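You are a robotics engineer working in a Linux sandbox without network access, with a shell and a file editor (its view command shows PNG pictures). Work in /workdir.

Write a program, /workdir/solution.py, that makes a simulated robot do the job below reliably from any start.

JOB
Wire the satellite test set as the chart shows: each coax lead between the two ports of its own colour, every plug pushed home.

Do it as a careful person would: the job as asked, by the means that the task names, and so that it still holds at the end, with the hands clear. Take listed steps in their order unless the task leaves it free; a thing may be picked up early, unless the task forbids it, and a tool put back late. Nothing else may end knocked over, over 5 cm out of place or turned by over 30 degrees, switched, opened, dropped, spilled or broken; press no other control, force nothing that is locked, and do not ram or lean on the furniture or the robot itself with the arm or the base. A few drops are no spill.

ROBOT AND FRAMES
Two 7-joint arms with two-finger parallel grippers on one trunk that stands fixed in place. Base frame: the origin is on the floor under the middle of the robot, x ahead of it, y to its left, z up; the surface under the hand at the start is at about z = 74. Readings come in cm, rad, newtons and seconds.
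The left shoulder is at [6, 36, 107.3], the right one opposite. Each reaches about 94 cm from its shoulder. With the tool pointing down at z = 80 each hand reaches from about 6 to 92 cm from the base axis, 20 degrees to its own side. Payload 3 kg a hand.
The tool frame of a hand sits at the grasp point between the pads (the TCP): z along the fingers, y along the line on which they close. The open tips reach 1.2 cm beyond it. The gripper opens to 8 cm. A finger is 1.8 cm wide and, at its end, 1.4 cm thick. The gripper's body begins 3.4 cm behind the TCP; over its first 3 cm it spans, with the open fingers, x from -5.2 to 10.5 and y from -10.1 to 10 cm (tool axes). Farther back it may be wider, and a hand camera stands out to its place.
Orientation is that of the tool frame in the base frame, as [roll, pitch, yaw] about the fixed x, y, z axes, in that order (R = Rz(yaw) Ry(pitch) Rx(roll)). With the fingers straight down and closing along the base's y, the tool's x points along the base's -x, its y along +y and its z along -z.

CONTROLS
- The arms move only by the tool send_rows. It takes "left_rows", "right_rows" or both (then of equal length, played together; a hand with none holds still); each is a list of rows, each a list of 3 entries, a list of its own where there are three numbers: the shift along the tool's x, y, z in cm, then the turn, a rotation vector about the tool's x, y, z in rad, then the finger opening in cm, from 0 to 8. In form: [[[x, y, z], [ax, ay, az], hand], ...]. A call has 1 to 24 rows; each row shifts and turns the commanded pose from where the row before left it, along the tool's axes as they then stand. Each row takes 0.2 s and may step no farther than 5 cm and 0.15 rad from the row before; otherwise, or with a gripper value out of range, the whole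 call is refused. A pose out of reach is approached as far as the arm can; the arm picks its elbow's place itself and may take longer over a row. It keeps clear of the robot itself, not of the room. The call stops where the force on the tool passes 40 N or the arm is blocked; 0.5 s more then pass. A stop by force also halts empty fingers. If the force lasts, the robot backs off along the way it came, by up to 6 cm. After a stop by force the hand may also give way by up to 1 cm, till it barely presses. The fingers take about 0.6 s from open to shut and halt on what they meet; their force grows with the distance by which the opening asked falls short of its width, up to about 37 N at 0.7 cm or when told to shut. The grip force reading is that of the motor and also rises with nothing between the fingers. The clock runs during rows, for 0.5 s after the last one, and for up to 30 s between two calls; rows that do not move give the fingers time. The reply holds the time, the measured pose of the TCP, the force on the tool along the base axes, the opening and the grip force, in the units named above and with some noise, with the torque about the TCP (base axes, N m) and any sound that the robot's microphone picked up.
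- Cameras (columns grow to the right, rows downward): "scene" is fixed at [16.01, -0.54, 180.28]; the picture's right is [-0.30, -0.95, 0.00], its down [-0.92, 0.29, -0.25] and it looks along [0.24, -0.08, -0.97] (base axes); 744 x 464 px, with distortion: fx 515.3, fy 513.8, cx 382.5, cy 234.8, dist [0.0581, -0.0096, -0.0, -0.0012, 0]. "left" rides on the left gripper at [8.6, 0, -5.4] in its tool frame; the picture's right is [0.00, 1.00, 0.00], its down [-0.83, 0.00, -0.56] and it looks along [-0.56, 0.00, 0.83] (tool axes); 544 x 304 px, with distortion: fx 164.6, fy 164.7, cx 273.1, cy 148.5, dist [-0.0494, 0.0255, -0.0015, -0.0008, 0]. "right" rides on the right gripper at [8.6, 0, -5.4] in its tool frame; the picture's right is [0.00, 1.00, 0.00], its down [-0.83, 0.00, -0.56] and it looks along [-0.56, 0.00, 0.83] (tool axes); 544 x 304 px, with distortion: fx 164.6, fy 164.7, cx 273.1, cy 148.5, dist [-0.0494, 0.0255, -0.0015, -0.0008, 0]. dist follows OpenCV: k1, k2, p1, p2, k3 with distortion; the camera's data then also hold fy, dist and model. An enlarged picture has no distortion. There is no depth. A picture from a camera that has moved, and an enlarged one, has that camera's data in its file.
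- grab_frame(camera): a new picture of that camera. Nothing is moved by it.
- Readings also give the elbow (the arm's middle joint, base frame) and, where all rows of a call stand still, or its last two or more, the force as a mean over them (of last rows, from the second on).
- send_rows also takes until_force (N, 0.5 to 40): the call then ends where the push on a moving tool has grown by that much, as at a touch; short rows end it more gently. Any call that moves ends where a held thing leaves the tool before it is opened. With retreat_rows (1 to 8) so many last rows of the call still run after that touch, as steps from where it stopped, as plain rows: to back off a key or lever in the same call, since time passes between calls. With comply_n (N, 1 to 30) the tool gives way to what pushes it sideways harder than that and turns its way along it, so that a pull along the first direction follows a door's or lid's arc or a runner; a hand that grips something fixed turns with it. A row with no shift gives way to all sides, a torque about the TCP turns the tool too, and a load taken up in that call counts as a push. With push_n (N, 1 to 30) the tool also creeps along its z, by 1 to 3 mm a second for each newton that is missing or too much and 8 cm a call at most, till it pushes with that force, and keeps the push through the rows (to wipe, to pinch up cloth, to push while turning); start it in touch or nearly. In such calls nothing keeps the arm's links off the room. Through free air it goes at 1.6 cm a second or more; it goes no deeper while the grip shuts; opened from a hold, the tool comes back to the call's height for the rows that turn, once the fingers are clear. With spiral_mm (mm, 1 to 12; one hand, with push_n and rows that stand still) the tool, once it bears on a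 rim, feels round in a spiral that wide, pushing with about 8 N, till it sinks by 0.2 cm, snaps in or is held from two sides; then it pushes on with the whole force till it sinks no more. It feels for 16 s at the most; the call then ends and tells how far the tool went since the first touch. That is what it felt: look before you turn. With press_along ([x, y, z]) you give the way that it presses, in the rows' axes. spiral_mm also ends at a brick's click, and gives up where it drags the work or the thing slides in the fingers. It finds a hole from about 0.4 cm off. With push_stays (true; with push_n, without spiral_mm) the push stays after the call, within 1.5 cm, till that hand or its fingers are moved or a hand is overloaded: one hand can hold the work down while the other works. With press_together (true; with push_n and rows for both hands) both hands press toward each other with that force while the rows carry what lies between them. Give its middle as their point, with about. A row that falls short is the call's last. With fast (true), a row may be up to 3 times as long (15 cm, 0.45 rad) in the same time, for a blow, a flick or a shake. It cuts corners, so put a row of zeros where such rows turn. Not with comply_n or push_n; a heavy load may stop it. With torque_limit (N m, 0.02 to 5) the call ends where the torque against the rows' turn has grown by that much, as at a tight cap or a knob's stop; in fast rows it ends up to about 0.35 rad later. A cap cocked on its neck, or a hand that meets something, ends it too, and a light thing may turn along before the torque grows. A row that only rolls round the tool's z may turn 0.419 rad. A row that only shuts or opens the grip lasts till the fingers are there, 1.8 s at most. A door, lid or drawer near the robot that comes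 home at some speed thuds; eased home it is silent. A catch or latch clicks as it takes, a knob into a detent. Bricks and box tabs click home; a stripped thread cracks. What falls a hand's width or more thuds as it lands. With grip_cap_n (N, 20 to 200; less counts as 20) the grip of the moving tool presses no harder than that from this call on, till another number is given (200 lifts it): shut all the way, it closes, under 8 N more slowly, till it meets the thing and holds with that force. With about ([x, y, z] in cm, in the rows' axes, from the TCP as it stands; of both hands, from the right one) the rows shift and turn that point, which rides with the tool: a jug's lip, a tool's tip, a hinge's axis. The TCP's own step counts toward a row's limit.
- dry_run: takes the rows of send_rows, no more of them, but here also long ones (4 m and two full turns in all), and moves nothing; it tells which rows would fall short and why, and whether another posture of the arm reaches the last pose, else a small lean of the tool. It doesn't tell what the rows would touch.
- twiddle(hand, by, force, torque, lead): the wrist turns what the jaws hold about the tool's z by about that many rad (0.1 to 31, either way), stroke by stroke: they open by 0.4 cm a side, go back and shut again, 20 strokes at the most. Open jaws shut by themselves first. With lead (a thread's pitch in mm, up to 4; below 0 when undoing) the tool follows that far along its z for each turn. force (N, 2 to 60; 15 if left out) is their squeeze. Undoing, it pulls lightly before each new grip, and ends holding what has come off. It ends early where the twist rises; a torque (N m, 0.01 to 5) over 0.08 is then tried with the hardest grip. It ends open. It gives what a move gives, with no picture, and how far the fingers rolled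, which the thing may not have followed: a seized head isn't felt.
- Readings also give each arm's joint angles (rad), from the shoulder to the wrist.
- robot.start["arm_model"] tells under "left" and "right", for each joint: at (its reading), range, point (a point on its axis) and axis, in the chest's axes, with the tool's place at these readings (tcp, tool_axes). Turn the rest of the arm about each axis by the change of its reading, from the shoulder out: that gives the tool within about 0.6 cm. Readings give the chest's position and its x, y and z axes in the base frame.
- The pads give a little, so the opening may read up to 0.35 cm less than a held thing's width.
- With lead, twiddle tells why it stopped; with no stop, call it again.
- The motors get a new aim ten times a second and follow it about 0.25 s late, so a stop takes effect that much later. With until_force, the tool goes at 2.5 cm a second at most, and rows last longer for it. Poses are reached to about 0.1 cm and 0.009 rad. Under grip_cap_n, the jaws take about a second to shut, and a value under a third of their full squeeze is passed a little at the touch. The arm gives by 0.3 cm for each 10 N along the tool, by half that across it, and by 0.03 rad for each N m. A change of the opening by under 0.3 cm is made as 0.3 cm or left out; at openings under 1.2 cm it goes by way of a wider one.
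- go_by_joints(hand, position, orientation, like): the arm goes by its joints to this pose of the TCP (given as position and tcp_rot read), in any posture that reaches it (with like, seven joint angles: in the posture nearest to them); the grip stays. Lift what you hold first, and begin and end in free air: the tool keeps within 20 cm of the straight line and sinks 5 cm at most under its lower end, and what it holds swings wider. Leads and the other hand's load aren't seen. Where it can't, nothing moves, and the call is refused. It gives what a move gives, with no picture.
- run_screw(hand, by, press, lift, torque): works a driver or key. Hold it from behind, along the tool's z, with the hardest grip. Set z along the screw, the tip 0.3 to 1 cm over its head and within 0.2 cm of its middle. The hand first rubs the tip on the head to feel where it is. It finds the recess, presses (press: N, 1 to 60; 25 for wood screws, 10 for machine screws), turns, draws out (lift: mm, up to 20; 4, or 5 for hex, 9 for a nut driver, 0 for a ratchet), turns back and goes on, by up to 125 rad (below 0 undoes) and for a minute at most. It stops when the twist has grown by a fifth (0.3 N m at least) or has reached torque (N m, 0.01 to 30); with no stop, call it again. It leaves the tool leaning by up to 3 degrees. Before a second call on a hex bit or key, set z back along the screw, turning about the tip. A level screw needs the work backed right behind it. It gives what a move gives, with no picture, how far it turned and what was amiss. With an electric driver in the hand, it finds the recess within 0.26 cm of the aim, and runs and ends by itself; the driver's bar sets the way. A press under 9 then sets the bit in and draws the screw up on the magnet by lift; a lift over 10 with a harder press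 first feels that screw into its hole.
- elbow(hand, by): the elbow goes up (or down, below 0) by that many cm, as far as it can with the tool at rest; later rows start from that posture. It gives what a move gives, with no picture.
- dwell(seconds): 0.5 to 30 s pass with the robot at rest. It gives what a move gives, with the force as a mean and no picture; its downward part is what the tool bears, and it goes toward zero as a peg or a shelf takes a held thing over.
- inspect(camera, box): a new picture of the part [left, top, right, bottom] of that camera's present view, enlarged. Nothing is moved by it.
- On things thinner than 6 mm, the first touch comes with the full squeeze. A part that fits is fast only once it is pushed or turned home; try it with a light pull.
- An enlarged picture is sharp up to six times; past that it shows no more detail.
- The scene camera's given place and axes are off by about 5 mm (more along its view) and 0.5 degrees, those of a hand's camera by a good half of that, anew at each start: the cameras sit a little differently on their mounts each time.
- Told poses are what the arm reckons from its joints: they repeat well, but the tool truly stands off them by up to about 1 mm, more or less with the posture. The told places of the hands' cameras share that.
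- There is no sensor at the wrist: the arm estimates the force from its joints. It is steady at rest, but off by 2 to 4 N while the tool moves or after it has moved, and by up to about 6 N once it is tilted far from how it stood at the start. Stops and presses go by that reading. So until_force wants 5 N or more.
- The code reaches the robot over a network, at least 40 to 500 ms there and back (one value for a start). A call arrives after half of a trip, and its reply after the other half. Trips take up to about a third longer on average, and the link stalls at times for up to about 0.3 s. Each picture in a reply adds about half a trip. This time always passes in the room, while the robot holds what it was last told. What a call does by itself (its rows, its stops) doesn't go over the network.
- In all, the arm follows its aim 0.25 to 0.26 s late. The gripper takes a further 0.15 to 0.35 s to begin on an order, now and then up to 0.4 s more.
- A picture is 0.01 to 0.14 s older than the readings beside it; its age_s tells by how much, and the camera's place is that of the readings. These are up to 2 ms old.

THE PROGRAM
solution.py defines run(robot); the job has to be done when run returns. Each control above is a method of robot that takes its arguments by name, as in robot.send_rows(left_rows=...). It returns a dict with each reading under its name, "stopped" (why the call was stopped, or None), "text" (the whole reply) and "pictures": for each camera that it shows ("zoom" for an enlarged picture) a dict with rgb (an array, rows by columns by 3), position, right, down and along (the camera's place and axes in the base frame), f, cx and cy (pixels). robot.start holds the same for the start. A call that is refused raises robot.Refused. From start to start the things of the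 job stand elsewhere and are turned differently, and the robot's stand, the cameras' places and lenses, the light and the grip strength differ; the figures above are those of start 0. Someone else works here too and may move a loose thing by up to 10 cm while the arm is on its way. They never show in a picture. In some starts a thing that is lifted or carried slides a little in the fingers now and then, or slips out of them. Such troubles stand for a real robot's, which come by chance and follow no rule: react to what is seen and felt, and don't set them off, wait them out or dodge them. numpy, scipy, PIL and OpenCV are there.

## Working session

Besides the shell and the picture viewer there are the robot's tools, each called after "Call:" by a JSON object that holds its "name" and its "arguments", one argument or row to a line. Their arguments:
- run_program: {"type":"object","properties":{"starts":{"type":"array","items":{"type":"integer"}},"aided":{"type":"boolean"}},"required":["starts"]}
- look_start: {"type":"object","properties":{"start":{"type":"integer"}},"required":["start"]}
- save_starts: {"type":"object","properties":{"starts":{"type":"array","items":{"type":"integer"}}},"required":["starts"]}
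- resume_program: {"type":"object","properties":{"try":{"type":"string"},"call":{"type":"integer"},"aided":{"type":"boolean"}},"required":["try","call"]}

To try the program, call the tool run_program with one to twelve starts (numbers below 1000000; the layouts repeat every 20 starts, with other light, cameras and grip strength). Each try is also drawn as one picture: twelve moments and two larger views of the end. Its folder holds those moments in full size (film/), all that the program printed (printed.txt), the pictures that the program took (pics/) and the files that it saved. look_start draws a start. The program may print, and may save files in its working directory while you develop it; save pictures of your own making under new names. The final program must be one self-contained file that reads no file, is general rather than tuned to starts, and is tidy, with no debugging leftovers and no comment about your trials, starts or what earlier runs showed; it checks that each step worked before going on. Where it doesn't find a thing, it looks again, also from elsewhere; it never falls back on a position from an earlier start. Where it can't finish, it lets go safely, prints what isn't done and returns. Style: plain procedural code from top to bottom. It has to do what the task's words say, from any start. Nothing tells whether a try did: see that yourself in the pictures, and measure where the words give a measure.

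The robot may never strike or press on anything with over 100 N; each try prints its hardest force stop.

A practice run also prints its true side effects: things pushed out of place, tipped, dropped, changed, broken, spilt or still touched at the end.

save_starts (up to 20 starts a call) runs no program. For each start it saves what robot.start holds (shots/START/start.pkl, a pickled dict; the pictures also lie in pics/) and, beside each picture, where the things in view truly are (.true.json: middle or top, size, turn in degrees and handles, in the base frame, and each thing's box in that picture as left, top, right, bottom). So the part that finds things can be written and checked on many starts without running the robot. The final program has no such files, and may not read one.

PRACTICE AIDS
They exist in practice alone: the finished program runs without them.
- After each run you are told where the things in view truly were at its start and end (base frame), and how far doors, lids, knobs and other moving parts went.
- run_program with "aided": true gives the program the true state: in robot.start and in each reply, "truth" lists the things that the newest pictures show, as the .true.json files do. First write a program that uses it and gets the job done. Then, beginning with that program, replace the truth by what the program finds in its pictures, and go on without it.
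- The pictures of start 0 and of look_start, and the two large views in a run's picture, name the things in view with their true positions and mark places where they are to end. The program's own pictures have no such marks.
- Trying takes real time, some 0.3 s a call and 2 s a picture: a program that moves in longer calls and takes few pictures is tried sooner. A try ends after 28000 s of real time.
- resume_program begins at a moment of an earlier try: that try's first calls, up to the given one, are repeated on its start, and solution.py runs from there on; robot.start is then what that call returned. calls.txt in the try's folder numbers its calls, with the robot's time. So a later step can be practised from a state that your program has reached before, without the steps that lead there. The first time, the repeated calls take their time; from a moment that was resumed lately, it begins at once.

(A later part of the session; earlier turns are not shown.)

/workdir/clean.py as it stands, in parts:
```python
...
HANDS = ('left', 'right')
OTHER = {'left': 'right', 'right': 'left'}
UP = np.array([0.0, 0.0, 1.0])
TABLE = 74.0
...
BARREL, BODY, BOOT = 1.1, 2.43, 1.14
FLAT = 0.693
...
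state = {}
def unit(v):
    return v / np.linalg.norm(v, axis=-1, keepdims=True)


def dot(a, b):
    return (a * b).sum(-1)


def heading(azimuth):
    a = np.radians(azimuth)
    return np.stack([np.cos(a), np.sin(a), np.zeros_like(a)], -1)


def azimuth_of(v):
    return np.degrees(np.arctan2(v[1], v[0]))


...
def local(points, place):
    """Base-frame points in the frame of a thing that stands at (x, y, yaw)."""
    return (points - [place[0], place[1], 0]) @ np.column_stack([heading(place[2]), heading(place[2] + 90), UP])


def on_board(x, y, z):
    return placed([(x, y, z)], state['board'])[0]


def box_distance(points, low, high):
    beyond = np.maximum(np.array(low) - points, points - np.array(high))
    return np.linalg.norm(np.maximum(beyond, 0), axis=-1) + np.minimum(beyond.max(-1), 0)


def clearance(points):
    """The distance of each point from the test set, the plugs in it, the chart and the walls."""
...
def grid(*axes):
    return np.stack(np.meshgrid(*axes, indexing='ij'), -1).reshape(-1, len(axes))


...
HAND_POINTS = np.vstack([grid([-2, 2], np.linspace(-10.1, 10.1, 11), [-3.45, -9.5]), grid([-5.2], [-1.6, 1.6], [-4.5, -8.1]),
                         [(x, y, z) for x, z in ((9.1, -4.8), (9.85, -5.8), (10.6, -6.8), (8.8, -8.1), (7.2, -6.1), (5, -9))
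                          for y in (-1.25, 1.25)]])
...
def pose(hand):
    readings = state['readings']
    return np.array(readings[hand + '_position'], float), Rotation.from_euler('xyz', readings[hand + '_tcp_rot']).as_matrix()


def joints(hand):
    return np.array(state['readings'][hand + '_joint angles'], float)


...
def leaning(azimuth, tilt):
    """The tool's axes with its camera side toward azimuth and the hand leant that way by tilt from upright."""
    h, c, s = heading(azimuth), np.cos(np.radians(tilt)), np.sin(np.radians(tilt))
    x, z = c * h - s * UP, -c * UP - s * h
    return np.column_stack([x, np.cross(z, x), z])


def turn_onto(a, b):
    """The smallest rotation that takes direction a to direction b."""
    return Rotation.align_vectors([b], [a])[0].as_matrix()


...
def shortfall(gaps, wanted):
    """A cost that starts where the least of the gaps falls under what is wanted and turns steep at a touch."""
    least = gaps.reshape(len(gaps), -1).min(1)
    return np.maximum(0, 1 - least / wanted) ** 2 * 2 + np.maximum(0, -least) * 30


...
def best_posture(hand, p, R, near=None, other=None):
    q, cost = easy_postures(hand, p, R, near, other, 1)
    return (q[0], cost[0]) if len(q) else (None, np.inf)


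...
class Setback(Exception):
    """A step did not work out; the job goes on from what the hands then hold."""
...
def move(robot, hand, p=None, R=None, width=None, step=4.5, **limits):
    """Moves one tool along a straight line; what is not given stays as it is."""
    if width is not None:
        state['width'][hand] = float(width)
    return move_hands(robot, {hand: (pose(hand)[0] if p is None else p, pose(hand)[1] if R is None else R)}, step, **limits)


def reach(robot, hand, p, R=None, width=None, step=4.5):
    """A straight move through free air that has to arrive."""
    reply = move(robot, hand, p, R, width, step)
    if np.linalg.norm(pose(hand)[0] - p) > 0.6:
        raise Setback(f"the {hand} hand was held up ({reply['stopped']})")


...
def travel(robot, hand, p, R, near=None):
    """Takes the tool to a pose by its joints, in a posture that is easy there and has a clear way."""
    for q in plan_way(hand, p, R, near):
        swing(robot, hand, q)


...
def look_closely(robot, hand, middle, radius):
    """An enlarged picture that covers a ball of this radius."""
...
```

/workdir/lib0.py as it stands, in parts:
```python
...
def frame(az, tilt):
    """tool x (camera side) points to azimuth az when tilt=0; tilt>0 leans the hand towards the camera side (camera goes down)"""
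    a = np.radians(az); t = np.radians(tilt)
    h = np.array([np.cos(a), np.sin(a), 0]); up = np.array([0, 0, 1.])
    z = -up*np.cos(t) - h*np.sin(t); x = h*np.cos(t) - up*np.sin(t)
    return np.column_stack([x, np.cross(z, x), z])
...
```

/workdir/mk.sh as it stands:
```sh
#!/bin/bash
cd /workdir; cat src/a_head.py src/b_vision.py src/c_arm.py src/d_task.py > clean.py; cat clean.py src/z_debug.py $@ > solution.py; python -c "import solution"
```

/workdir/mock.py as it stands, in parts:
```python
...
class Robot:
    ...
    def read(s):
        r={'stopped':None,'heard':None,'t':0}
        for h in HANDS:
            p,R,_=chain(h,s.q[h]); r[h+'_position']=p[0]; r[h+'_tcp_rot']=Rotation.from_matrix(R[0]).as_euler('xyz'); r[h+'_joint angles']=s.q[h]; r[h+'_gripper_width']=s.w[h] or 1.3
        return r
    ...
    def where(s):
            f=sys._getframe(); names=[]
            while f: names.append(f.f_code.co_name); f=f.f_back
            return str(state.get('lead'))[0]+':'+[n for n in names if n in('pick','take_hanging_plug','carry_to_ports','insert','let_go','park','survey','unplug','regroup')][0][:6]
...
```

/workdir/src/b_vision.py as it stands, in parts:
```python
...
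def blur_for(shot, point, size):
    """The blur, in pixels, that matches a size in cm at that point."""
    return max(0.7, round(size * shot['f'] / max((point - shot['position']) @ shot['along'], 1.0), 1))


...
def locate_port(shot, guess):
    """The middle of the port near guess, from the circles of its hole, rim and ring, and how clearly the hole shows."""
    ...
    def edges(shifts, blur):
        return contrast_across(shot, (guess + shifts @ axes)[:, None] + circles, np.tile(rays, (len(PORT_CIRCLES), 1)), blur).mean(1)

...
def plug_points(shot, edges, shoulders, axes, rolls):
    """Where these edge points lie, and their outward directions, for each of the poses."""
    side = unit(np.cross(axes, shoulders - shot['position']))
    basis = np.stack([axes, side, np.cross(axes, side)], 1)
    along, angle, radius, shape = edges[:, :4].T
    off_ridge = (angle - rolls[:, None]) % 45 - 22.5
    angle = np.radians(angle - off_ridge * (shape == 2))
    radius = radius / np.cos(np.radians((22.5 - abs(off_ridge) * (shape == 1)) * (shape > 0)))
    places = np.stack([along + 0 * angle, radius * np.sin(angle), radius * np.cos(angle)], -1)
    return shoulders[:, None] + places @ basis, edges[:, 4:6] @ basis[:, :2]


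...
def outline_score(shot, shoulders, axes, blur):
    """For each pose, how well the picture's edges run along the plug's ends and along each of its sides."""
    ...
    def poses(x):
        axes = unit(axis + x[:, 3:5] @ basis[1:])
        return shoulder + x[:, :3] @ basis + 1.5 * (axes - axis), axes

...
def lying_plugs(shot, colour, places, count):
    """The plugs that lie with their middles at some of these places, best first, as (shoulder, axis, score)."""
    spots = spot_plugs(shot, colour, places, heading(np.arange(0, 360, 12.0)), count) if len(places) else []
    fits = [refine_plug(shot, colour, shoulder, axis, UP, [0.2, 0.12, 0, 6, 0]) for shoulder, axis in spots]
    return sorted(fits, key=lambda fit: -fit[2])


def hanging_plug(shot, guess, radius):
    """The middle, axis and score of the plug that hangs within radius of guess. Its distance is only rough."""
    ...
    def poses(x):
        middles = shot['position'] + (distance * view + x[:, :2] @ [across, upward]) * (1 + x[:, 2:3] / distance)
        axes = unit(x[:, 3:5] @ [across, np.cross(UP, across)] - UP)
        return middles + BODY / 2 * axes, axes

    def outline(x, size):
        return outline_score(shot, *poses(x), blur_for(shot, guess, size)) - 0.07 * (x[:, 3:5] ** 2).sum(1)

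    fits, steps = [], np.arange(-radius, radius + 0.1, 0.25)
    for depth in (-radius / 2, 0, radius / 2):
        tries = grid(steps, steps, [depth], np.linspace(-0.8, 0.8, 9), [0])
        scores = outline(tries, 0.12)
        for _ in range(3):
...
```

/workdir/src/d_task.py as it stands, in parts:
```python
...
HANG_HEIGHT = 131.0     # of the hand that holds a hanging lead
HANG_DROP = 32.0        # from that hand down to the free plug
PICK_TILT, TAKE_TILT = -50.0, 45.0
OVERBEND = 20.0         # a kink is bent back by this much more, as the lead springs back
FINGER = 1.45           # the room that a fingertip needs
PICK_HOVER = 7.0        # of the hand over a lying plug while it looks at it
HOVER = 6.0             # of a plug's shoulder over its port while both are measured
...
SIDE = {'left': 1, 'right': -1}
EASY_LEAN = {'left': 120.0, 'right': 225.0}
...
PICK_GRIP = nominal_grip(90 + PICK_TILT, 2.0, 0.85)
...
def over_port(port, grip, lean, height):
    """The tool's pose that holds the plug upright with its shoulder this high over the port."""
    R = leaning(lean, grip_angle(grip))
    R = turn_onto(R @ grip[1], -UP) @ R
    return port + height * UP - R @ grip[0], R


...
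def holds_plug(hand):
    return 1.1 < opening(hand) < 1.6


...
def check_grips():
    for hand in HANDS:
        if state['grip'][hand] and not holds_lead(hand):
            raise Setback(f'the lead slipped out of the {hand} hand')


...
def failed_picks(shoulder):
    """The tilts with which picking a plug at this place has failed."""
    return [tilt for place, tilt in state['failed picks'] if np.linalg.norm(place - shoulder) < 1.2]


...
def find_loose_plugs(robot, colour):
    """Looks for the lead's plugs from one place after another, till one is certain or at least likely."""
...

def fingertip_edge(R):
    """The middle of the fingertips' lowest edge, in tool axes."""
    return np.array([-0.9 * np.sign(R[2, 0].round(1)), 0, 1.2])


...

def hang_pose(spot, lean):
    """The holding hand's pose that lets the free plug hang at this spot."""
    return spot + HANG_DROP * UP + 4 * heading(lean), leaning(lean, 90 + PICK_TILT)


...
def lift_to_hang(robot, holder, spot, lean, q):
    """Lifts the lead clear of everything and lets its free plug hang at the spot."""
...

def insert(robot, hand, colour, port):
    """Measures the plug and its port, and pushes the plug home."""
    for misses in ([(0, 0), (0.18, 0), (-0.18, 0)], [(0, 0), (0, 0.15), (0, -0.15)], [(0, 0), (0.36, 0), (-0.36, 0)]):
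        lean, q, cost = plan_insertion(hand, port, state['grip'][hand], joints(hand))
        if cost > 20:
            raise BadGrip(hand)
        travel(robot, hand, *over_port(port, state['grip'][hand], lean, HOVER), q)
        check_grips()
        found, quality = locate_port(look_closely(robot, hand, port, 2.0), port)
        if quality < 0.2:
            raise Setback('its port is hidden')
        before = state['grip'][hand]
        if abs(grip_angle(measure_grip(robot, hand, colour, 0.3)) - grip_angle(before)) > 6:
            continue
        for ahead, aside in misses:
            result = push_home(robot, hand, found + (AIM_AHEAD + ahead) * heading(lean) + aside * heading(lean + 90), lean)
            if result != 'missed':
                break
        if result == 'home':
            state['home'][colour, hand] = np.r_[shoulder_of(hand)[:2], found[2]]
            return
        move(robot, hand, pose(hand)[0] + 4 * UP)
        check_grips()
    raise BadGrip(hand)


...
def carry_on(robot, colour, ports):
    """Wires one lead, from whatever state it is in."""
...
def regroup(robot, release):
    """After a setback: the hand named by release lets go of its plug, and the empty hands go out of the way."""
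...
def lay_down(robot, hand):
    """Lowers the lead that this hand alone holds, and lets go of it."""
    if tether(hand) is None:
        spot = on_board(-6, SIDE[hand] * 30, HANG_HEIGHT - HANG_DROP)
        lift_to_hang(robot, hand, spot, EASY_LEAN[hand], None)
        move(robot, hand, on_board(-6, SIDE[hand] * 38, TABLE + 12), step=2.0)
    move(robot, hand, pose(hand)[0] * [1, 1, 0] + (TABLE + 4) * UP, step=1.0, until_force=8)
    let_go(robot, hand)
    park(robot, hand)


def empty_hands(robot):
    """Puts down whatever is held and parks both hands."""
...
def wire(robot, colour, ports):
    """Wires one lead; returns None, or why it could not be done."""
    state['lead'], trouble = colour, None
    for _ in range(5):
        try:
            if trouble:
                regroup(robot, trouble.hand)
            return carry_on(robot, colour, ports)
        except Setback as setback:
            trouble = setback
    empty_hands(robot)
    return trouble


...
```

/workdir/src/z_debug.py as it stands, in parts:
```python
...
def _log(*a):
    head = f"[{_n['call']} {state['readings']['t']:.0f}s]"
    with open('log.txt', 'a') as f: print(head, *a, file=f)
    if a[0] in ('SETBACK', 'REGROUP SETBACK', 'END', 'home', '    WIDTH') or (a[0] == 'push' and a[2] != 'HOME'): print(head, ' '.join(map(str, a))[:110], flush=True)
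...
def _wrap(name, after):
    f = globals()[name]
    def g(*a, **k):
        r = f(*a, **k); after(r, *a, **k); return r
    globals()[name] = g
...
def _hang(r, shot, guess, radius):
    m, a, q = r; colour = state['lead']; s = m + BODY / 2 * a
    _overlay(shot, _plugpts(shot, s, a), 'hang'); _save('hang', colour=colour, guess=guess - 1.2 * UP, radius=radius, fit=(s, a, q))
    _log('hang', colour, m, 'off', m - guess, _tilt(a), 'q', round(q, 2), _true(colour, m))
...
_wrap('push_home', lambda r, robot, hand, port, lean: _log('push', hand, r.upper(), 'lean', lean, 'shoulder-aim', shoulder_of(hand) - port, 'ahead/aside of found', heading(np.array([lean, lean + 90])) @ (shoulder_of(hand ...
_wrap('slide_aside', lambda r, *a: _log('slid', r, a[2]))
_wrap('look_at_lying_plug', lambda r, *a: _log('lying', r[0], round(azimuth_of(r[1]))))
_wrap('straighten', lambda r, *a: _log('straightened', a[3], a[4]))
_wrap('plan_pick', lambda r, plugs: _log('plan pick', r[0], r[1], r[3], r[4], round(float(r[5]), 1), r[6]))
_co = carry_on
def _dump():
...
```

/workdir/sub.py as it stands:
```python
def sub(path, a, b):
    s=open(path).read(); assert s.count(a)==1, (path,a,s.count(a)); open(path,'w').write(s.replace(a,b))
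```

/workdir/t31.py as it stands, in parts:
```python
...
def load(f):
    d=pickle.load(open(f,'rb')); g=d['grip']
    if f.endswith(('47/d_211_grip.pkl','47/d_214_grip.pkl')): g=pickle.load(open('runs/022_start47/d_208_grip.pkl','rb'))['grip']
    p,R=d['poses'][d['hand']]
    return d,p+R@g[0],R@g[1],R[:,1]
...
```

```bash
cd /workdir && python - <<'F'
from sub import sub
s=open('src/d_task.py').read()
a=s.index('def fingertip_edge'); b=s.index('def hang_pose')
new='''def gap_to_others(plug, plugs, low, high):
    """How far the other plugs and the first bit of their leads stay off a rectangle in this plug's frame."""
    along = np.arange(-BODY - BOOT - 3, BARREL, 0.3)
    radii = np.select([along > 0, along > -BODY, along > -BODY - BOOT], [0.45, FLAT, 0.4], 0.2)
    place = (*plug[0][:2], azimuth_of(plug[1]))
    return min([(box_distance(local(other[0] + along[:, None] * other[1], place)[:, :2], low, high) - radii).min()
                for other in plugs if other is not plug], default=9.0)


def opening_for(plug, plugs, skew):
    """The opening with which the fingers, turned by skew, fit down beside this plug; None if it is hemmed in."""
    for width in np.array([2.8, 2.4, 2.0]) + skew / 30:
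        half = width / 2 + FINGER + skew / 40
        if gap_to_others(plug, plugs, (-3.4, -half), (-0.3, half)) > 0.1:
            return width
    return None


def over_table(spot, R):
    """The tool's place that puts the ends of the fingers just over the surface on which a plug lies at this spot."""
    return spot - 1.2 * R[:, 2] + (0.1 - FLAT + 0.9 * abs(R[2, 0])) * UP


def ways_to_pick(plug, plugs):
    """Yields ways to grip a lying plug as (cost, kind, place, axes, opening).
    Only a pick at PICK_TILT holds the plug so that it can be plugged in."""
    shoulder, axis, _ = plug
    ways = [(PICK_TILT, turn, 0) for turn in (0, -12, 12, -24, 24)]
    ways += [(tilt, flip + turn, 8) for tilt in (-20, 0) for flip in (0, 180) for turn in (0, -24, 24)]
    for tilt, turn, cost in ways:
        skew, R = abs((turn + 90) % 180 - 90), leaning(azimuth_of(axis) + turn, tilt)
        if tilt == PICK_TILT:
            p = shoulder - 1.5 * axis + 1.5 * heading(azimuth_of(axis) + turn) - R @ PICK_GRIP[0]
        else:
            p = over_table(shoulder - BODY / 2 * axis, R)
        width = opening_for(plug, plugs, skew)
        yield cost + skew / 15 + (2.8 - width if width else 14), tilt, p, R, width or 2.0


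def ways_to_shove(plug, plugs):
    """Yields ways to set the shut fingers down before a plug's tip, from where they can push it back into the open."""
    shoulder, axis, _ = plug
    for tilt, flip, aside in grid([-15, 0, 15], [0, 180], [-0.9, 0, 0.9]):
        spot = shoulder + (BARREL + 1.6) * axis + aside * heading(azimuth_of(axis) + 90)
        landing, sweep = [gap_to_others(plug, plugs, (back, aside - FINGER), (4, aside + FINGER)) for back in (1.3, -3)]
        if landing > 0 and clearance(spot + grid([-1, 1], [-1, 1], [0])).min() > 0:
            R = leaning(azimuth_of(axis) + flip, tilt)
            yield 5 + abs(tilt) / 20 + abs(aside) + 3 * np.clip(-sweep, 0, 1), 'shove', over_table(spot, R), R, 0


def plan_pick(plugs):
    """What to do with which of the lying plugs: returns the hand, its posture, the plug and the way."""
    options = []
    for plug in plugs:
        ways, failed = list(ways_to_pick(plug, plugs)), failed_picks(plug[0])
        if failed or not opening_for(plug, plugs, 0):
            ways += ways_to_shove(plug, plugs)
        for cost, kind, p, R, width in ways:
            cost += 7 * failed.count(kind) + 25 * max(0, 0.55 - plug[2])
            least = cost + shortfall(clearance(p + HAND_POINTS @ R.T)[None], 2.0)[0]
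            for hand in HANDS:
                across = 0.2 * max(0, -SIDE[hand] * local(p, state['board'])[1])
                options.append((least + across, cost + across, hand, plug, (kind, p, R, width)))
    best_cost, best = 40, None
    for least, cost, hand, plug, way in sorted(options, key=lambda option: option[0]):
        if least < best_cost:
            _, p, R, _ = way
            q, effort = best_posture(hand, p, R, other=joints(OTHER[hand]))
            effort += best_posture(hand, p + PICK_HOVER * UP, R, q)[1]
            if cost + effort < best_cost:
                best_cost, best = cost + effort, (hand, q, plug, way)
    if best is None:
        raise Setback('its plugs lie where no hand can get at them')
    return best


def look_at_lying_plug(robot, hand, colour, shoulder, axis):
    """The shoulder and axis of the plug that lies at about this pose, seen from close by."""
    middle, steps = shoulder - BODY / 2 * axis, np.arange(-1.5, 1.6, 0.25)
    fits = lying_plugs(look_closely(robot, hand, middle, 4.0), colour, middle + grid(steps, steps, [0]), 2)
    fits = [fit for fit in fits if fit[1] @ axis > 0.9 and fit[2] > 0.25]
    if not fits:
        raise Setback('the plug is no longer where it was seen')
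    return max(fits, key=lambda fit: fit[2] - 0.1 * np.linalg.norm(fit[0] - shoulder))[:2]


def go_down_at_plug(robot, colour):
    """Brings a hand down to one of the lead's lying plugs; returns the hand, the kind of way, and the plug's pose."""
    hand, q, (seen, seen_axis, _), (kind, p, R, width) = plan_pick(find_loose_plugs(robot, colour))
    state['failed picks'].append((seen, kind))
    travel(robot, hand, p + PICK_HOVER * UP, R, q)
    shoulder, axis = look_at_lying_plug(robot, hand, colour, seen, seen_axis)
    turn = turn_onto(seen_axis, axis)
    p, R = shoulder + turn @ (p - seen), turn @ R
    reach(robot, hand, p + 2 * UP, R, width)
    move(robot, hand, p, R, step=0.5, until_force=9)
    if pose(hand)[0][2] - p[2] > 0.6:
        raise Setback('the fingers came down on something')
    return hand, kind, shoulder, axis


def pick(robot, colour):
    """Picks one of the lead's plugs up from where it lies, after parting the plugs if they hem each other in."""
    for _ in range(4):
        hand, kind, shoulder, axis = go_down_at_plug(robot, colour)
        if kind != 'shove':
            break
        move(robot, hand, pose(hand)[0] - SHOVE * axis, step=0.5, until_force=9)
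        move(robot, hand, pose(hand)[0] + 0.3 * axis + PICK_HOVER * UP, width=4)
    else:
        raise Setback('its plugs could not be parted')
    move(robot, hand, width=0)
    if not holds_plug(hand):
        raise Setback('the fingers missed the plug')
    p, R = pose(hand)
    held_axis = unit(axis @ R * [1, 0, 1])
    state['grip'][hand] = (shoulder - 1.5 * axis - p) @ R * [1, 0, 1] + 1.5 * held_axis, held_axis
    state['failed picks'].pop()
    move(robot, hand, p + PICK_HOVER * UP, R)
    check_grips()


'''
open('src/d_task.py','w').write(s[:a]+new+s[b:])
sub('src/d_task.py','FINGER = 1.45           # the room that a fingertip needs\n','FINGER = 1.4            # the thickness of a fingertip\nSHOVE = 5.5             # how far the fingers go to push one plug back past the other\n')
sub('src/d_task.py','"""The tilts with which picking a plug at this place has failed."""\n    return [tilt for place, tilt in','"""The kinds of ways in which getting at a plug at this place has failed."""\n    return [kind for place, kind in')
sub('src/d_task.py','''def insert(robot, hand, colour, port):''','''def measure_port(robot, hand, port, lean, q):
    """Holds the plug over its port and finds the port's middle; looks from other heights if a lead is in the way."""
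    for height in HOVER + np.array([0, 2.5, -2, 5]):
        travel(robot, hand, *over_port(port, state['grip'][hand], lean, height), q)
        check_grips()
        found, quality = locate_port(look_closely(robot, hand, port, 2.0), port)
        if quality > 0.2:
            return found
    raise Setback('its port is hidden')


def insert(robot, hand, colour, port):''')
sub('src/d_task.py','''        travel(robot, hand, *over_port(port, state['grip'][hand], lean, HOVER), q)
        check_grips()
        found, quality = locate_port(look_closely(robot, hand, port, 2.0), port)
        if quality < 0.2:
            raise Setback('its port is hidden')
''','''        found = measure_port(robot, hand, port, lean, q)
''')
sub('src/d_task.py','''        spot = on_board(-6, SIDE[hand] * 30, HANG_HEIGHT - HANG_DROP)
        lift_to_hang(robot, hand, spot, EASY_LEAN[hand], None)
        move(robot, hand, on_board(-6, SIDE[hand] * 38, TABLE + 12), step=2.0)
''','''        lift_to_hang(robot, hand, on_board(0, SIDE[hand] * 25, HANG_HEIGHT - HANG_DROP), EASY_LEAN[hand], None)
        move(robot, hand, pose(hand)[0] - (HANG_HEIGHT - HANG_DROP - TABLE) * UP, step=2.0)
        move(robot, hand, on_board(0, SIDE[hand] * 45, TABLE + 12), step=2.0)
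''')
sub('src/d_task.py','''    state['lead'], trouble = colour, None
    for _ in range(5):
        try:
            if trouble:
                regroup(robot, trouble.hand)
            return carry_on(robot, colour, ports)
        except Setback as setback:
            trouble = setback
    empty_hands(robot)
    return trouble
''','''    state['lead'], troubles = colour, []
    for _ in range(6):
        try:
            if len(troubles) > 1 and str(troubles[-1]) == str(troubles[-2]) and not troubles[-1].hand:
                empty_hands(robot)
            elif troubles:
                regroup(robot, troubles[-1].hand)
            return carry_on(robot, colour, ports)
        except Setback as setback:
            troubles.append(setback)
    empty_hands(robot)
    return troubles[-1]
''')
sub('src/d_task.py','"""Wires one lead; returns None, or why it could not be done."""','"""Wires one lead, starting afresh if a setback repeats; returns None, or why it could not be done."""')
# vision
sub('src/b_vision.py','''    along, angle, radius, shape = edges[:, :4].T
''','''    along, angle, radius, shape = edges[:, :4].T
    tip_shows = dot(axes, shoulders - shot['position'])[:, None] < 0
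    angle = np.where(tip_shows & (along == BARREL), 180 - angle, angle)
''')
sub('src/b_vision.py','''        return outline_score(shot, *poses(x), blur_for(shot, guess, size)) - 0.07 * (x[:, 3:5] ** 2).sum(1)

    fits, steps = [], np.arange(-radius, radius + 0.1, 0.25)
    for depth in (-radius / 2, 0, radius / 2):
        tries = grid(steps, steps, [depth], np.linspace(-0.8, 0.8, 9), [0])
''','''        shoulders, axes = poses(x)
        return outline_score(shot, shoulders, axes, blur_for(shot, guess, size)) - 0.15 * (1 + axes[:, 2])

    fits, steps = [], np.arange(-radius, radius + 0.1, 0.25)
    for depth, away in ((-radius / 2, 0), (0, 0), (radius / 2, 0), (0, -0.9), (0, 0.9)):
        tries = grid(steps, steps, [depth], np.linspace(-1, 1, 11), [away])
''')
s=open('src/z_debug.py').read()
s='\n'.join(l for l in s.split('\n') if not l.startswith(("_wrap('slide_aside'","_wrap('plan_pick'")))
s=s.replace("_co = carry_on","_wrap('plan_pick', lambda r, plugs: _log('plan pick', r[0], r[2][0], r[3][0], 'lean', round(azimuth_of(r[3][2][:, 0])), 'at', r[3][1], 'width', r[3][3]))\n_co = carry_on")
open('src/z_debug.py','w').write(s)
F
./mk.sh; cat > t36.py <<'F'
from t21 import *
import multiprocessing as mp, time
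def one(f):
    d=pickle.load(open(f,'rb')); T=d['truth']; T=T['things'] if isinstance(T,dict) else T
    g=d['guess']+1.2*UP
    c=[t for t in T if t['name']==d['colour']+' coax plug']
    if not c: return [np.nan]*8
    t=min(c,key=lambda t:np.linalg.norm(np.array(t['centre'])-g)); tc=np.array(t['centre'])
    t0=time.time(); m,a,q=hanging_plug(d['shot'],g,d['radius']); dt=time.time()-t0
    s0,a0,q0=d['fit']; m0=s0-BODY/2*a0
    v=unit(tc-d['shot']['position'])
    return [t['tilt'],np.linalg.norm(np.cross(m0-tc,v)),abs((m0-tc)@v),q0,np.linalg.norm(np.cross(m-tc,v)),abs((m-tc)@v),q,dt]
if __name__=='__main__':
    fs=sorted(glob.glob('runs/023_*/d_*_hang.pkl'))+sorted(glob.glob('runs/020_*/d_*_hang.pkl'))[::3]
    with mp.Pool(2) as P: R=np.array(P.map(one,fs))
    pickle.dump((fs,R),open('v/t36.pkl','wb'))
    for name,k in (('straight',R[:,0]<15),('tilted',R[:,0]>=15)):
        k=k&(R[:,4]<6)
        print(name,k.sum()); print(np.percentile(R[k],[0,5,50,90,100],axis=0))
    for i in np.where((R[:,4]>0.35)|(R[:,6]<0.55)|(R[:,5]>1.2))[0]: print(fs[i][5:],R[i])
F
time OMP_NUM_THREADS=1 python t36.py
```

```text
straight 73
[[ 1.    0.02  0.01  0.17  0.01  0.    0.13  0.92]
 [ 2.    0.03  0.02  0.34  0.03  0.02  0.48  0.99]
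 [ 2.    0.1   0.13  0.81  0.1   0.12  0.81  1.23]
 [ 4.    0.73  0.76  0.83  0.47  0.78  0.83  3.83]
 [ 8.    2.36 12.48  0.85  2.67  7.38  0.85  5.26]]
tilted 97
[[38.    0.01  0.    0.29  0.01  0.    0.4   0.79]
 [42.    0.05  0.01  0.33  0.05  0.03  0.46  0.99]
 [46.    0.17  0.34  0.61  0.15  0.19  0.63  1.26]
 [47.4   0.87  4.81  0.7   0.38  3.27  0.71  4.73]
 [52.   11.07 18.25  0.81  0.86 11.06  0.82 19.05]]
023_start41/d_228_hang.pkl [ 6.   15.44 18.29  0.41 16.07 17.18  0.4   3.03]
023_start41/d_230_hang.pkl [ 6.   17.17 15.72  0.39 16.21 17.19  0.39  6.96]
023_start41/d_233_hang.pkl [ 6.   21.33 22.44  0.37 23.93 20.3   0.37 10.25]
023_start41/d_236_hang.pkl [ 7.   16.21  9.38  0.41 10.66 21.68  0.41 18.68]
023_start41/d_245_hang.pkl [ 7.   15.2  17.22  0.41 15.78 16.34  0.4   3.85]
023_start41/d_247_hang.pkl [ 7.   15.41 18.22  0.38 15.04 19.28  0.4   8.72]
023_start41/d_250_hang.pkl [ 7.   21.4  26.7   0.35 16.77 18.24  0.36 11.22]
023_start41/d_253_hang.pkl [ 7.   10.46 21.89  0.41 16.47  9.28  0.42 11.98]
023_start41/d_262_hang.pkl [ 8.   15.28 18.72  0.38 15.18 18.84  0.38  2.94]
023_start41/d_264_hang.pkl [ 8.   15.25 19.06  0.37 15.87 16.07  0.38  5.38]
023_start41/d_267_hang.pkl [ 8.   15.28 22.31  0.37 15.09 22.6   0.37 12.71]
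023_start41/d_270_hang.pkl [ 8.   10.85 21.48  0.39 10.85 21.49  0.39 17.35]
023_start43/d_041_hang.pkl [46.    0.96  3.9   0.33  0.2   0.02  0.54  6.51]
023_start43/d_044_hang.pkl [46.    8.66  8.62  0.29  0.31  5.79  0.45 11.41]
023_start43/d_047_hang.pkl [46.    0.32  3.72  0.55  0.41  5.91  0.56 18.14]
023_start43/d_051_hang.pkl [46.    0.64  5.46  0.43  0.37  0.03  0.51  1.19]
023_start43/d_053_hang.pkl [46.    0.36  2.09  0.62  0.44  3.73  0.64  1.36]
023_start43/d_055_hang.pkl [46.    0.73  5.33  0.44  0.28  0.06  0.46  1.36]
023_start43/d_057_hang.pkl [46.    0.3   1.62  0.61  0.31  1.71  0.62  1.28]
023_start43/d_059_hang.pkl [46.    0.74  5.66  0.45  0.29  0.23  0.49  1.33]
023_start43/d_061_hang.pkl [46.    0.31  4.21  0.61  0.39  2.93  0.63  1.17]
023_start43/d_063_hang.pkl [46.    0.91  3.03  0.36  0.86 11.06  0.43  1.06]
023_start43/d_065_hang.pkl [46.    0.07  0.01  0.58  0.25  1.26  0.59  1.19]
023_start43/d_067_hang.pkl [46.    0.72  5.54  0.43  0.3   0.01  0.51  1.17]
023_start43/d_078_hang.pkl [46.    1.03  2.8   0.33  0.2   0.05  0.55  6.05]
023_start43/d_081_hang.pkl [46.   11.07 18.25  0.3   0.38  1.18  0.46 11.67]
023_start43/d_084_hang.pkl [46.    0.44  4.7   0.55  0.49  5.63  0.56 19.05]
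023_start43/d_088_hang.pkl [46.    0.68  5.84  0.43  0.29  3.8   0.51  1.42]
023_start43/d_090_hang.pkl [46.    0.21  1.51  0.62  0.39  3.24  0.64  1.22]
023_start43/d_092_hang.pkl [46.    0.68  5.31  0.45  0.28  0.08  0.48  1.13]
023_start43/d_094_hang.pkl [46.    0.42  3.72  0.62  0.38  3.13  0.63  1.32]
023_start43/d_096_hang.pkl [46.    0.91  3.05  0.37  0.42  5.68  0.4   1.31]
023_start43/d_098_hang.pkl [46.    0.16  0.2   0.6   0.2   1.62  0.61  1.31]
023_start43/d_100_hang.pkl [46.    0.67  4.03  0.44  0.28  3.61  0.51  1.29]
023_start43/d_102_hang.pkl [46.    0.32  1.79  0.62  0.4   3.3   0.63  1.28]
023_start43/d_104_hang.pkl [46.    0.71  5.59  0.44  0.28  0.03  0.48  1.29]
023_start43/d_115_hang.pkl [46.    0.24  1.42  0.52  0.2   0.12  0.54  9.72]
023_start43/d_117_hang.pkl [46.    0.09  0.07  0.66  0.14  1.27  0.66  0.91]
023_start43/d_121_hang.pkl [46.    0.1   0.02  0.63  0.16  1.84  0.65  1.  ]
023_start43/d_129_hang.pkl [46.    0.09  0.02  0.63  0.14  1.32  0.64  1.05]
023_start43/d_133_hang.pkl [46.    0.09  0.02  0.65  0.15  1.8   0.65  1.17]
023_start43/d_146_hang.pkl [46.    0.17  1.09  0.53  0.17  0.07  0.54 11.08]
023_start43/d_148_hang.pkl [46.    0.08  0.02  0.65  0.15  1.52  0.65  1.41]
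023_start43/d_152_hang.pkl [46.    0.08  0.01  0.65  0.15  1.72  0.64  1.2 ]
023_start43/d_160_hang.pkl [46.    0.07  0.01  0.65  0.13  1.82  0.65  1.09]
023_start43/d_164_hang.pkl [46.    0.07  0.02  0.63  0.14  1.9   0.64  1.13]
023_start47/d_117_hang.pkl [48.    0.26  1.73  0.67  0.23  1.62  0.67  3.57]
023_start47/d_137_hang.pkl [46.    0.02  1.02  0.51  0.21  0.03  0.53  1.3 ]
023_start50/d_063_hang.pkl [52.    0.46  0.92  0.35  0.45  0.98  0.44  4.56]
023_start50/d_127_hang.pkl [ 3.    0.85 12.48  0.17  1.02  3.    0.13  1.38]
023_start50/d_129_hang.pkl [2.   0.8  0.63 0.6  0.79 1.1  0.67 1.25]
023_start50/d_151_hang.pkl [51.    0.63  2.06  0.61  0.78  4.23  0.6   3.99]
020_start28/d_174_hang.pkl [3.   1.23 0.79 0.27 1.23 0.8  0.27 1.22]
020_start31/d_162_hang.pkl [6.   2.36 4.12 0.25 2.67 0.84 0.25 1.16]
020_start36/d_035_hang.pkl [4.   1.36 0.89 0.71 1.54 2.85 0.73 1.55]
020_start36/d_176_hang.pkl [8.   0.78 1.23 0.62 0.78 1.23 0.62 1.4 ]
020_start39/d_161_hang.pkl [1.   0.5  0.62 0.66 0.5  0.69 0.66 0.97]
020_start40/d_159_hang.pkl [6.   1.52 6.66 0.24 1.57 7.38 0.24 1.28]
real	4m7.943s
user	5m36.362s
sys	2m20.666s
```

```bash
cd /workdir && ls && wc -l src/*.py && cat mk.sh res.sh && cat src/a_head.py
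```

```text
arm.py
boards.pkl
clean.py
dev.py
ex1.py
ex2.py
ex3.py
fits.pkl
kin.py
lib0.py
lib1.py
mk.sh
mock.py
mont.py
ov.py
pics
res.sh
rows.pkl
runs
shots
solution.py
src
src_v1
src_v2
src_v3
start0
sub.py
t1.py
t10.py
t11.py
t12.py
t13.py
t14.py
t15.py
t16.py
t17.py
t18.py
t19.py
t2.py
t20.py
t21.py
t22.py
t23.py
t24.py
t25.py
t26.py
t27.py
t28.py
t29.py
t3.py
t30.py
t31.py
t32.py
t33.py
t34.py
t35.py
t36.py
t4.py
t5.py
t6.py
t7.py
t8.py
t9.py
tv.py
v
  113 src/a_head.py
  370 src/b_vision.py
  289 src/c_arm.py
  576 src/d_task.py
  125 src/z_debug.py
 1473 total
#!/bin/bash
cd /workdir; cat src/a_head.py src/b_vision.py src/c_arm.py src/d_task.py > clean.py; cat clean.py src/z_debug.py $@ > solution.py; python -c "import solution"
#!/bin/bash
# res.sh RUN CALL [extra]: builds a solution that resumes from the saved state
cd /workdir
cat > /tmp/z_res.py <<F

def _run(robot):
    st, pairs = _pickle.load(open('/workdir/runs/$1/s_$(printf %03d $2).pkl', 'rb'))
    state.clear(); state.update(st); state['readings'] = dict(robot.start); _n['call'] = $2; _n['pairs'] = pairs
    take_readings(robot.dwell(seconds=0.5))
    work(robot, pairs)
F
./mk.sh /tmp/z_res.py $3
"""Wires the satellite test set: each coax lead between the two ports of its own colour.

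One hand picks a plug off the table and lifts it till the lead hangs free, the other hand takes the
hanging plug, and then each hand measures its plug and its port and pushes the plug home.
Lengths are in cm; angles are in degrees where they are written as numbers.
"""
import cv2
import numpy as np
from scipy.optimize import linear_sum_assignment
from scipy.spatial.transform import Rotation

HANDS = ('left', 'right')
OTHER = {'left': 'right', 'right': 'left'}
UP = np.array([0.0, 0.0, 1.0])
TABLE = 74.0

# The test set in the board's own frame: boxes as (lower corner, upper corner), and the ports of each device.
BOARD_BOXES = [((-13.3, -18.8, 70), (13.3, 18.8, 75.2)), ((-4.6, 9.0, 70), (10.7, 15.6, 80.2)),
               ((-10.9, 9.3, 70), (-4.6, 15.3, 81.3)), ((1.9, -15.3, 70), (10.9, 0.5, 77.7)),
               ((-10.9, -13.7, 70), (-4.0, 0.7, 78.1))]
CONVERTER_PORTS = [(x, 11.25, 80.2) for x in (-2.33, 1.27, 4.87, 8.47)]
SWITCH_PORTS = [(7.8, y, 77.7) for y in (-2.15, -5.75, -9.35, -12.95)]
METER_PORT, OUT_PORT = (-8.0, -1.55, 78.1), (3.8, -12.95, 77.7)
PORTS = np.array(CONVERTER_PORTS + SWITCH_PORTS + [METER_PORT, OUT_PORT])
PORT_CIRCLES = [(0.516, 0), (0.57, 0), (1.205, -0.05), (1.26, -0.05)]      # radius and height: hole, rim, ring, outline

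# The bench in the board's frame: the corners of its top, and the boxes that the walls and the far corner take up.
BENCH = np.array([(-22.5, -64.0), (48.0, 59.0)])
ROOM_BOXES = [((-200, 59, 0), (200, 200, 300)), ((48, -200, 0), (200, 200, 300)), ((33, 37, 0), (60, 60, 88))]

# The chart in its own frame, from the middle of its foot: its lean, and how far up its face each colour is drawn.
CHART_LEAN = 28.0
CHART_ROWS = {'yellow': 7.9, 'red': 12.1, 'green': 16.3, 'black': 20.5}

# A plug, measured from its shoulder (where the metal barrel leaves the body) toward its tip.
BARREL, BODY, BOOT = 1.1, 2.43, 1.14
FLAT = 0.693
LEAD_SPAN = 32.0        # the two ends of a lead are kept within this distance
OVER_LEADS = 100.0      # a height that clears the arches of the wired leads

state = {}


def unit(v):
    return v / np.linalg.norm(v, axis=-1, keepdims=True)


def dot(a, b):
    return (a * b).sum(-1)


def heading(azimuth):
    a = np.radians(azimuth)
    return np.stack([np.cos(a), np.sin(a), np.zeros_like(a)], -1)


def azimuth_of(v):
    return np.degrees(np.arctan2(v[1], v[0]))


def placed(points, place):
    """Base-frame places of points of a thing that stands at (x, y, yaw); place may be a batch."""
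    place = np.asarray(place, float)[..., None, :]
    c, s = np.cos(np.radians(place[..., 2])), np.sin(np.radians(place[..., 2]))
    x, y, z = np.moveaxis(np.asarray(points, float), -1, 0)
    return np.stack([place[..., 0] + c * x - s * y, place[..., 1] + s * x + c * y, z + 0 * c], -1)


def local(points, place):
    """Base-frame points in the frame of a thing that stands at (x, y, yaw)."""
    return (points - [place[0], place[1], 0]) @ np.column_stack([heading(place[2]), heading(place[2] + 90), UP])


def on_board(x, y, z):
    return placed([(x, y, z)], state['board'])[0]


def box_distance(points, low, high):
    beyond = np.maximum(np.array(low) - points, points - np.array(high))
    return np.linalg.norm(np.maximum(beyond, 0), axis=-1) + np.minimum(beyond.max(-1), 0)


def clearance(points):
    """The distance of each point from the test set, the plugs in it, the chart and the walls."""
    by_board, by_chart = local(points, state['board']), local(points, state['chart'])
    lean = np.radians(CHART_LEAN)
    off_face = (by_chart[..., 2] - TABLE) * np.sin(lean) - by_chart[..., 0] * np.cos(lean)
    gaps = [box_distance(by_board, *box) for box in BOARD_BOXES + ROOM_BOXES]
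    gaps += [box_distance(points, port - 0.7, port + [0.7, 0.7, BODY + BOOT]) for port in state['home'].values()]
    gaps.append(np.maximum(off_face, box_distance(by_chart, (0, -21, 0), (19.3, 21, 100.5))) - 0.5)
    return np.min(gaps, 0)


def grid(*axes):
    return np.stack(np.meshgrid(*axes, indexing='ij'), -1).reshape(-1, len(axes))


def maximise(score, start, spread, rounds=10, count=150):
    """Cross-entropy search for the best-scoring parameters near start; returns them and their score."""
    rng = np.random.default_rng(0)
    best, spread = np.array(start, float), np.array(spread, float)
    mean, shape, best_score = best, np.eye(len(best)), -np.inf
    for _ in range(rounds):
        steps = rng.standard_normal((count, len(best))) @ shape.T
        tries = np.vstack([mean + steps * spread, best])
        scores = score(tries)
        best, best_score = tries[scores.argmax()], scores.max()
        elite = steps[np.argsort(-scores[:-1])[:count // 7]]
        mean = mean + elite.mean(0) * spread
        shape = np.linalg.cholesky(0.8 * elite.T @ elite / len(elite) + 0.2 * shape @ shape.T)
    return best, best_score
```

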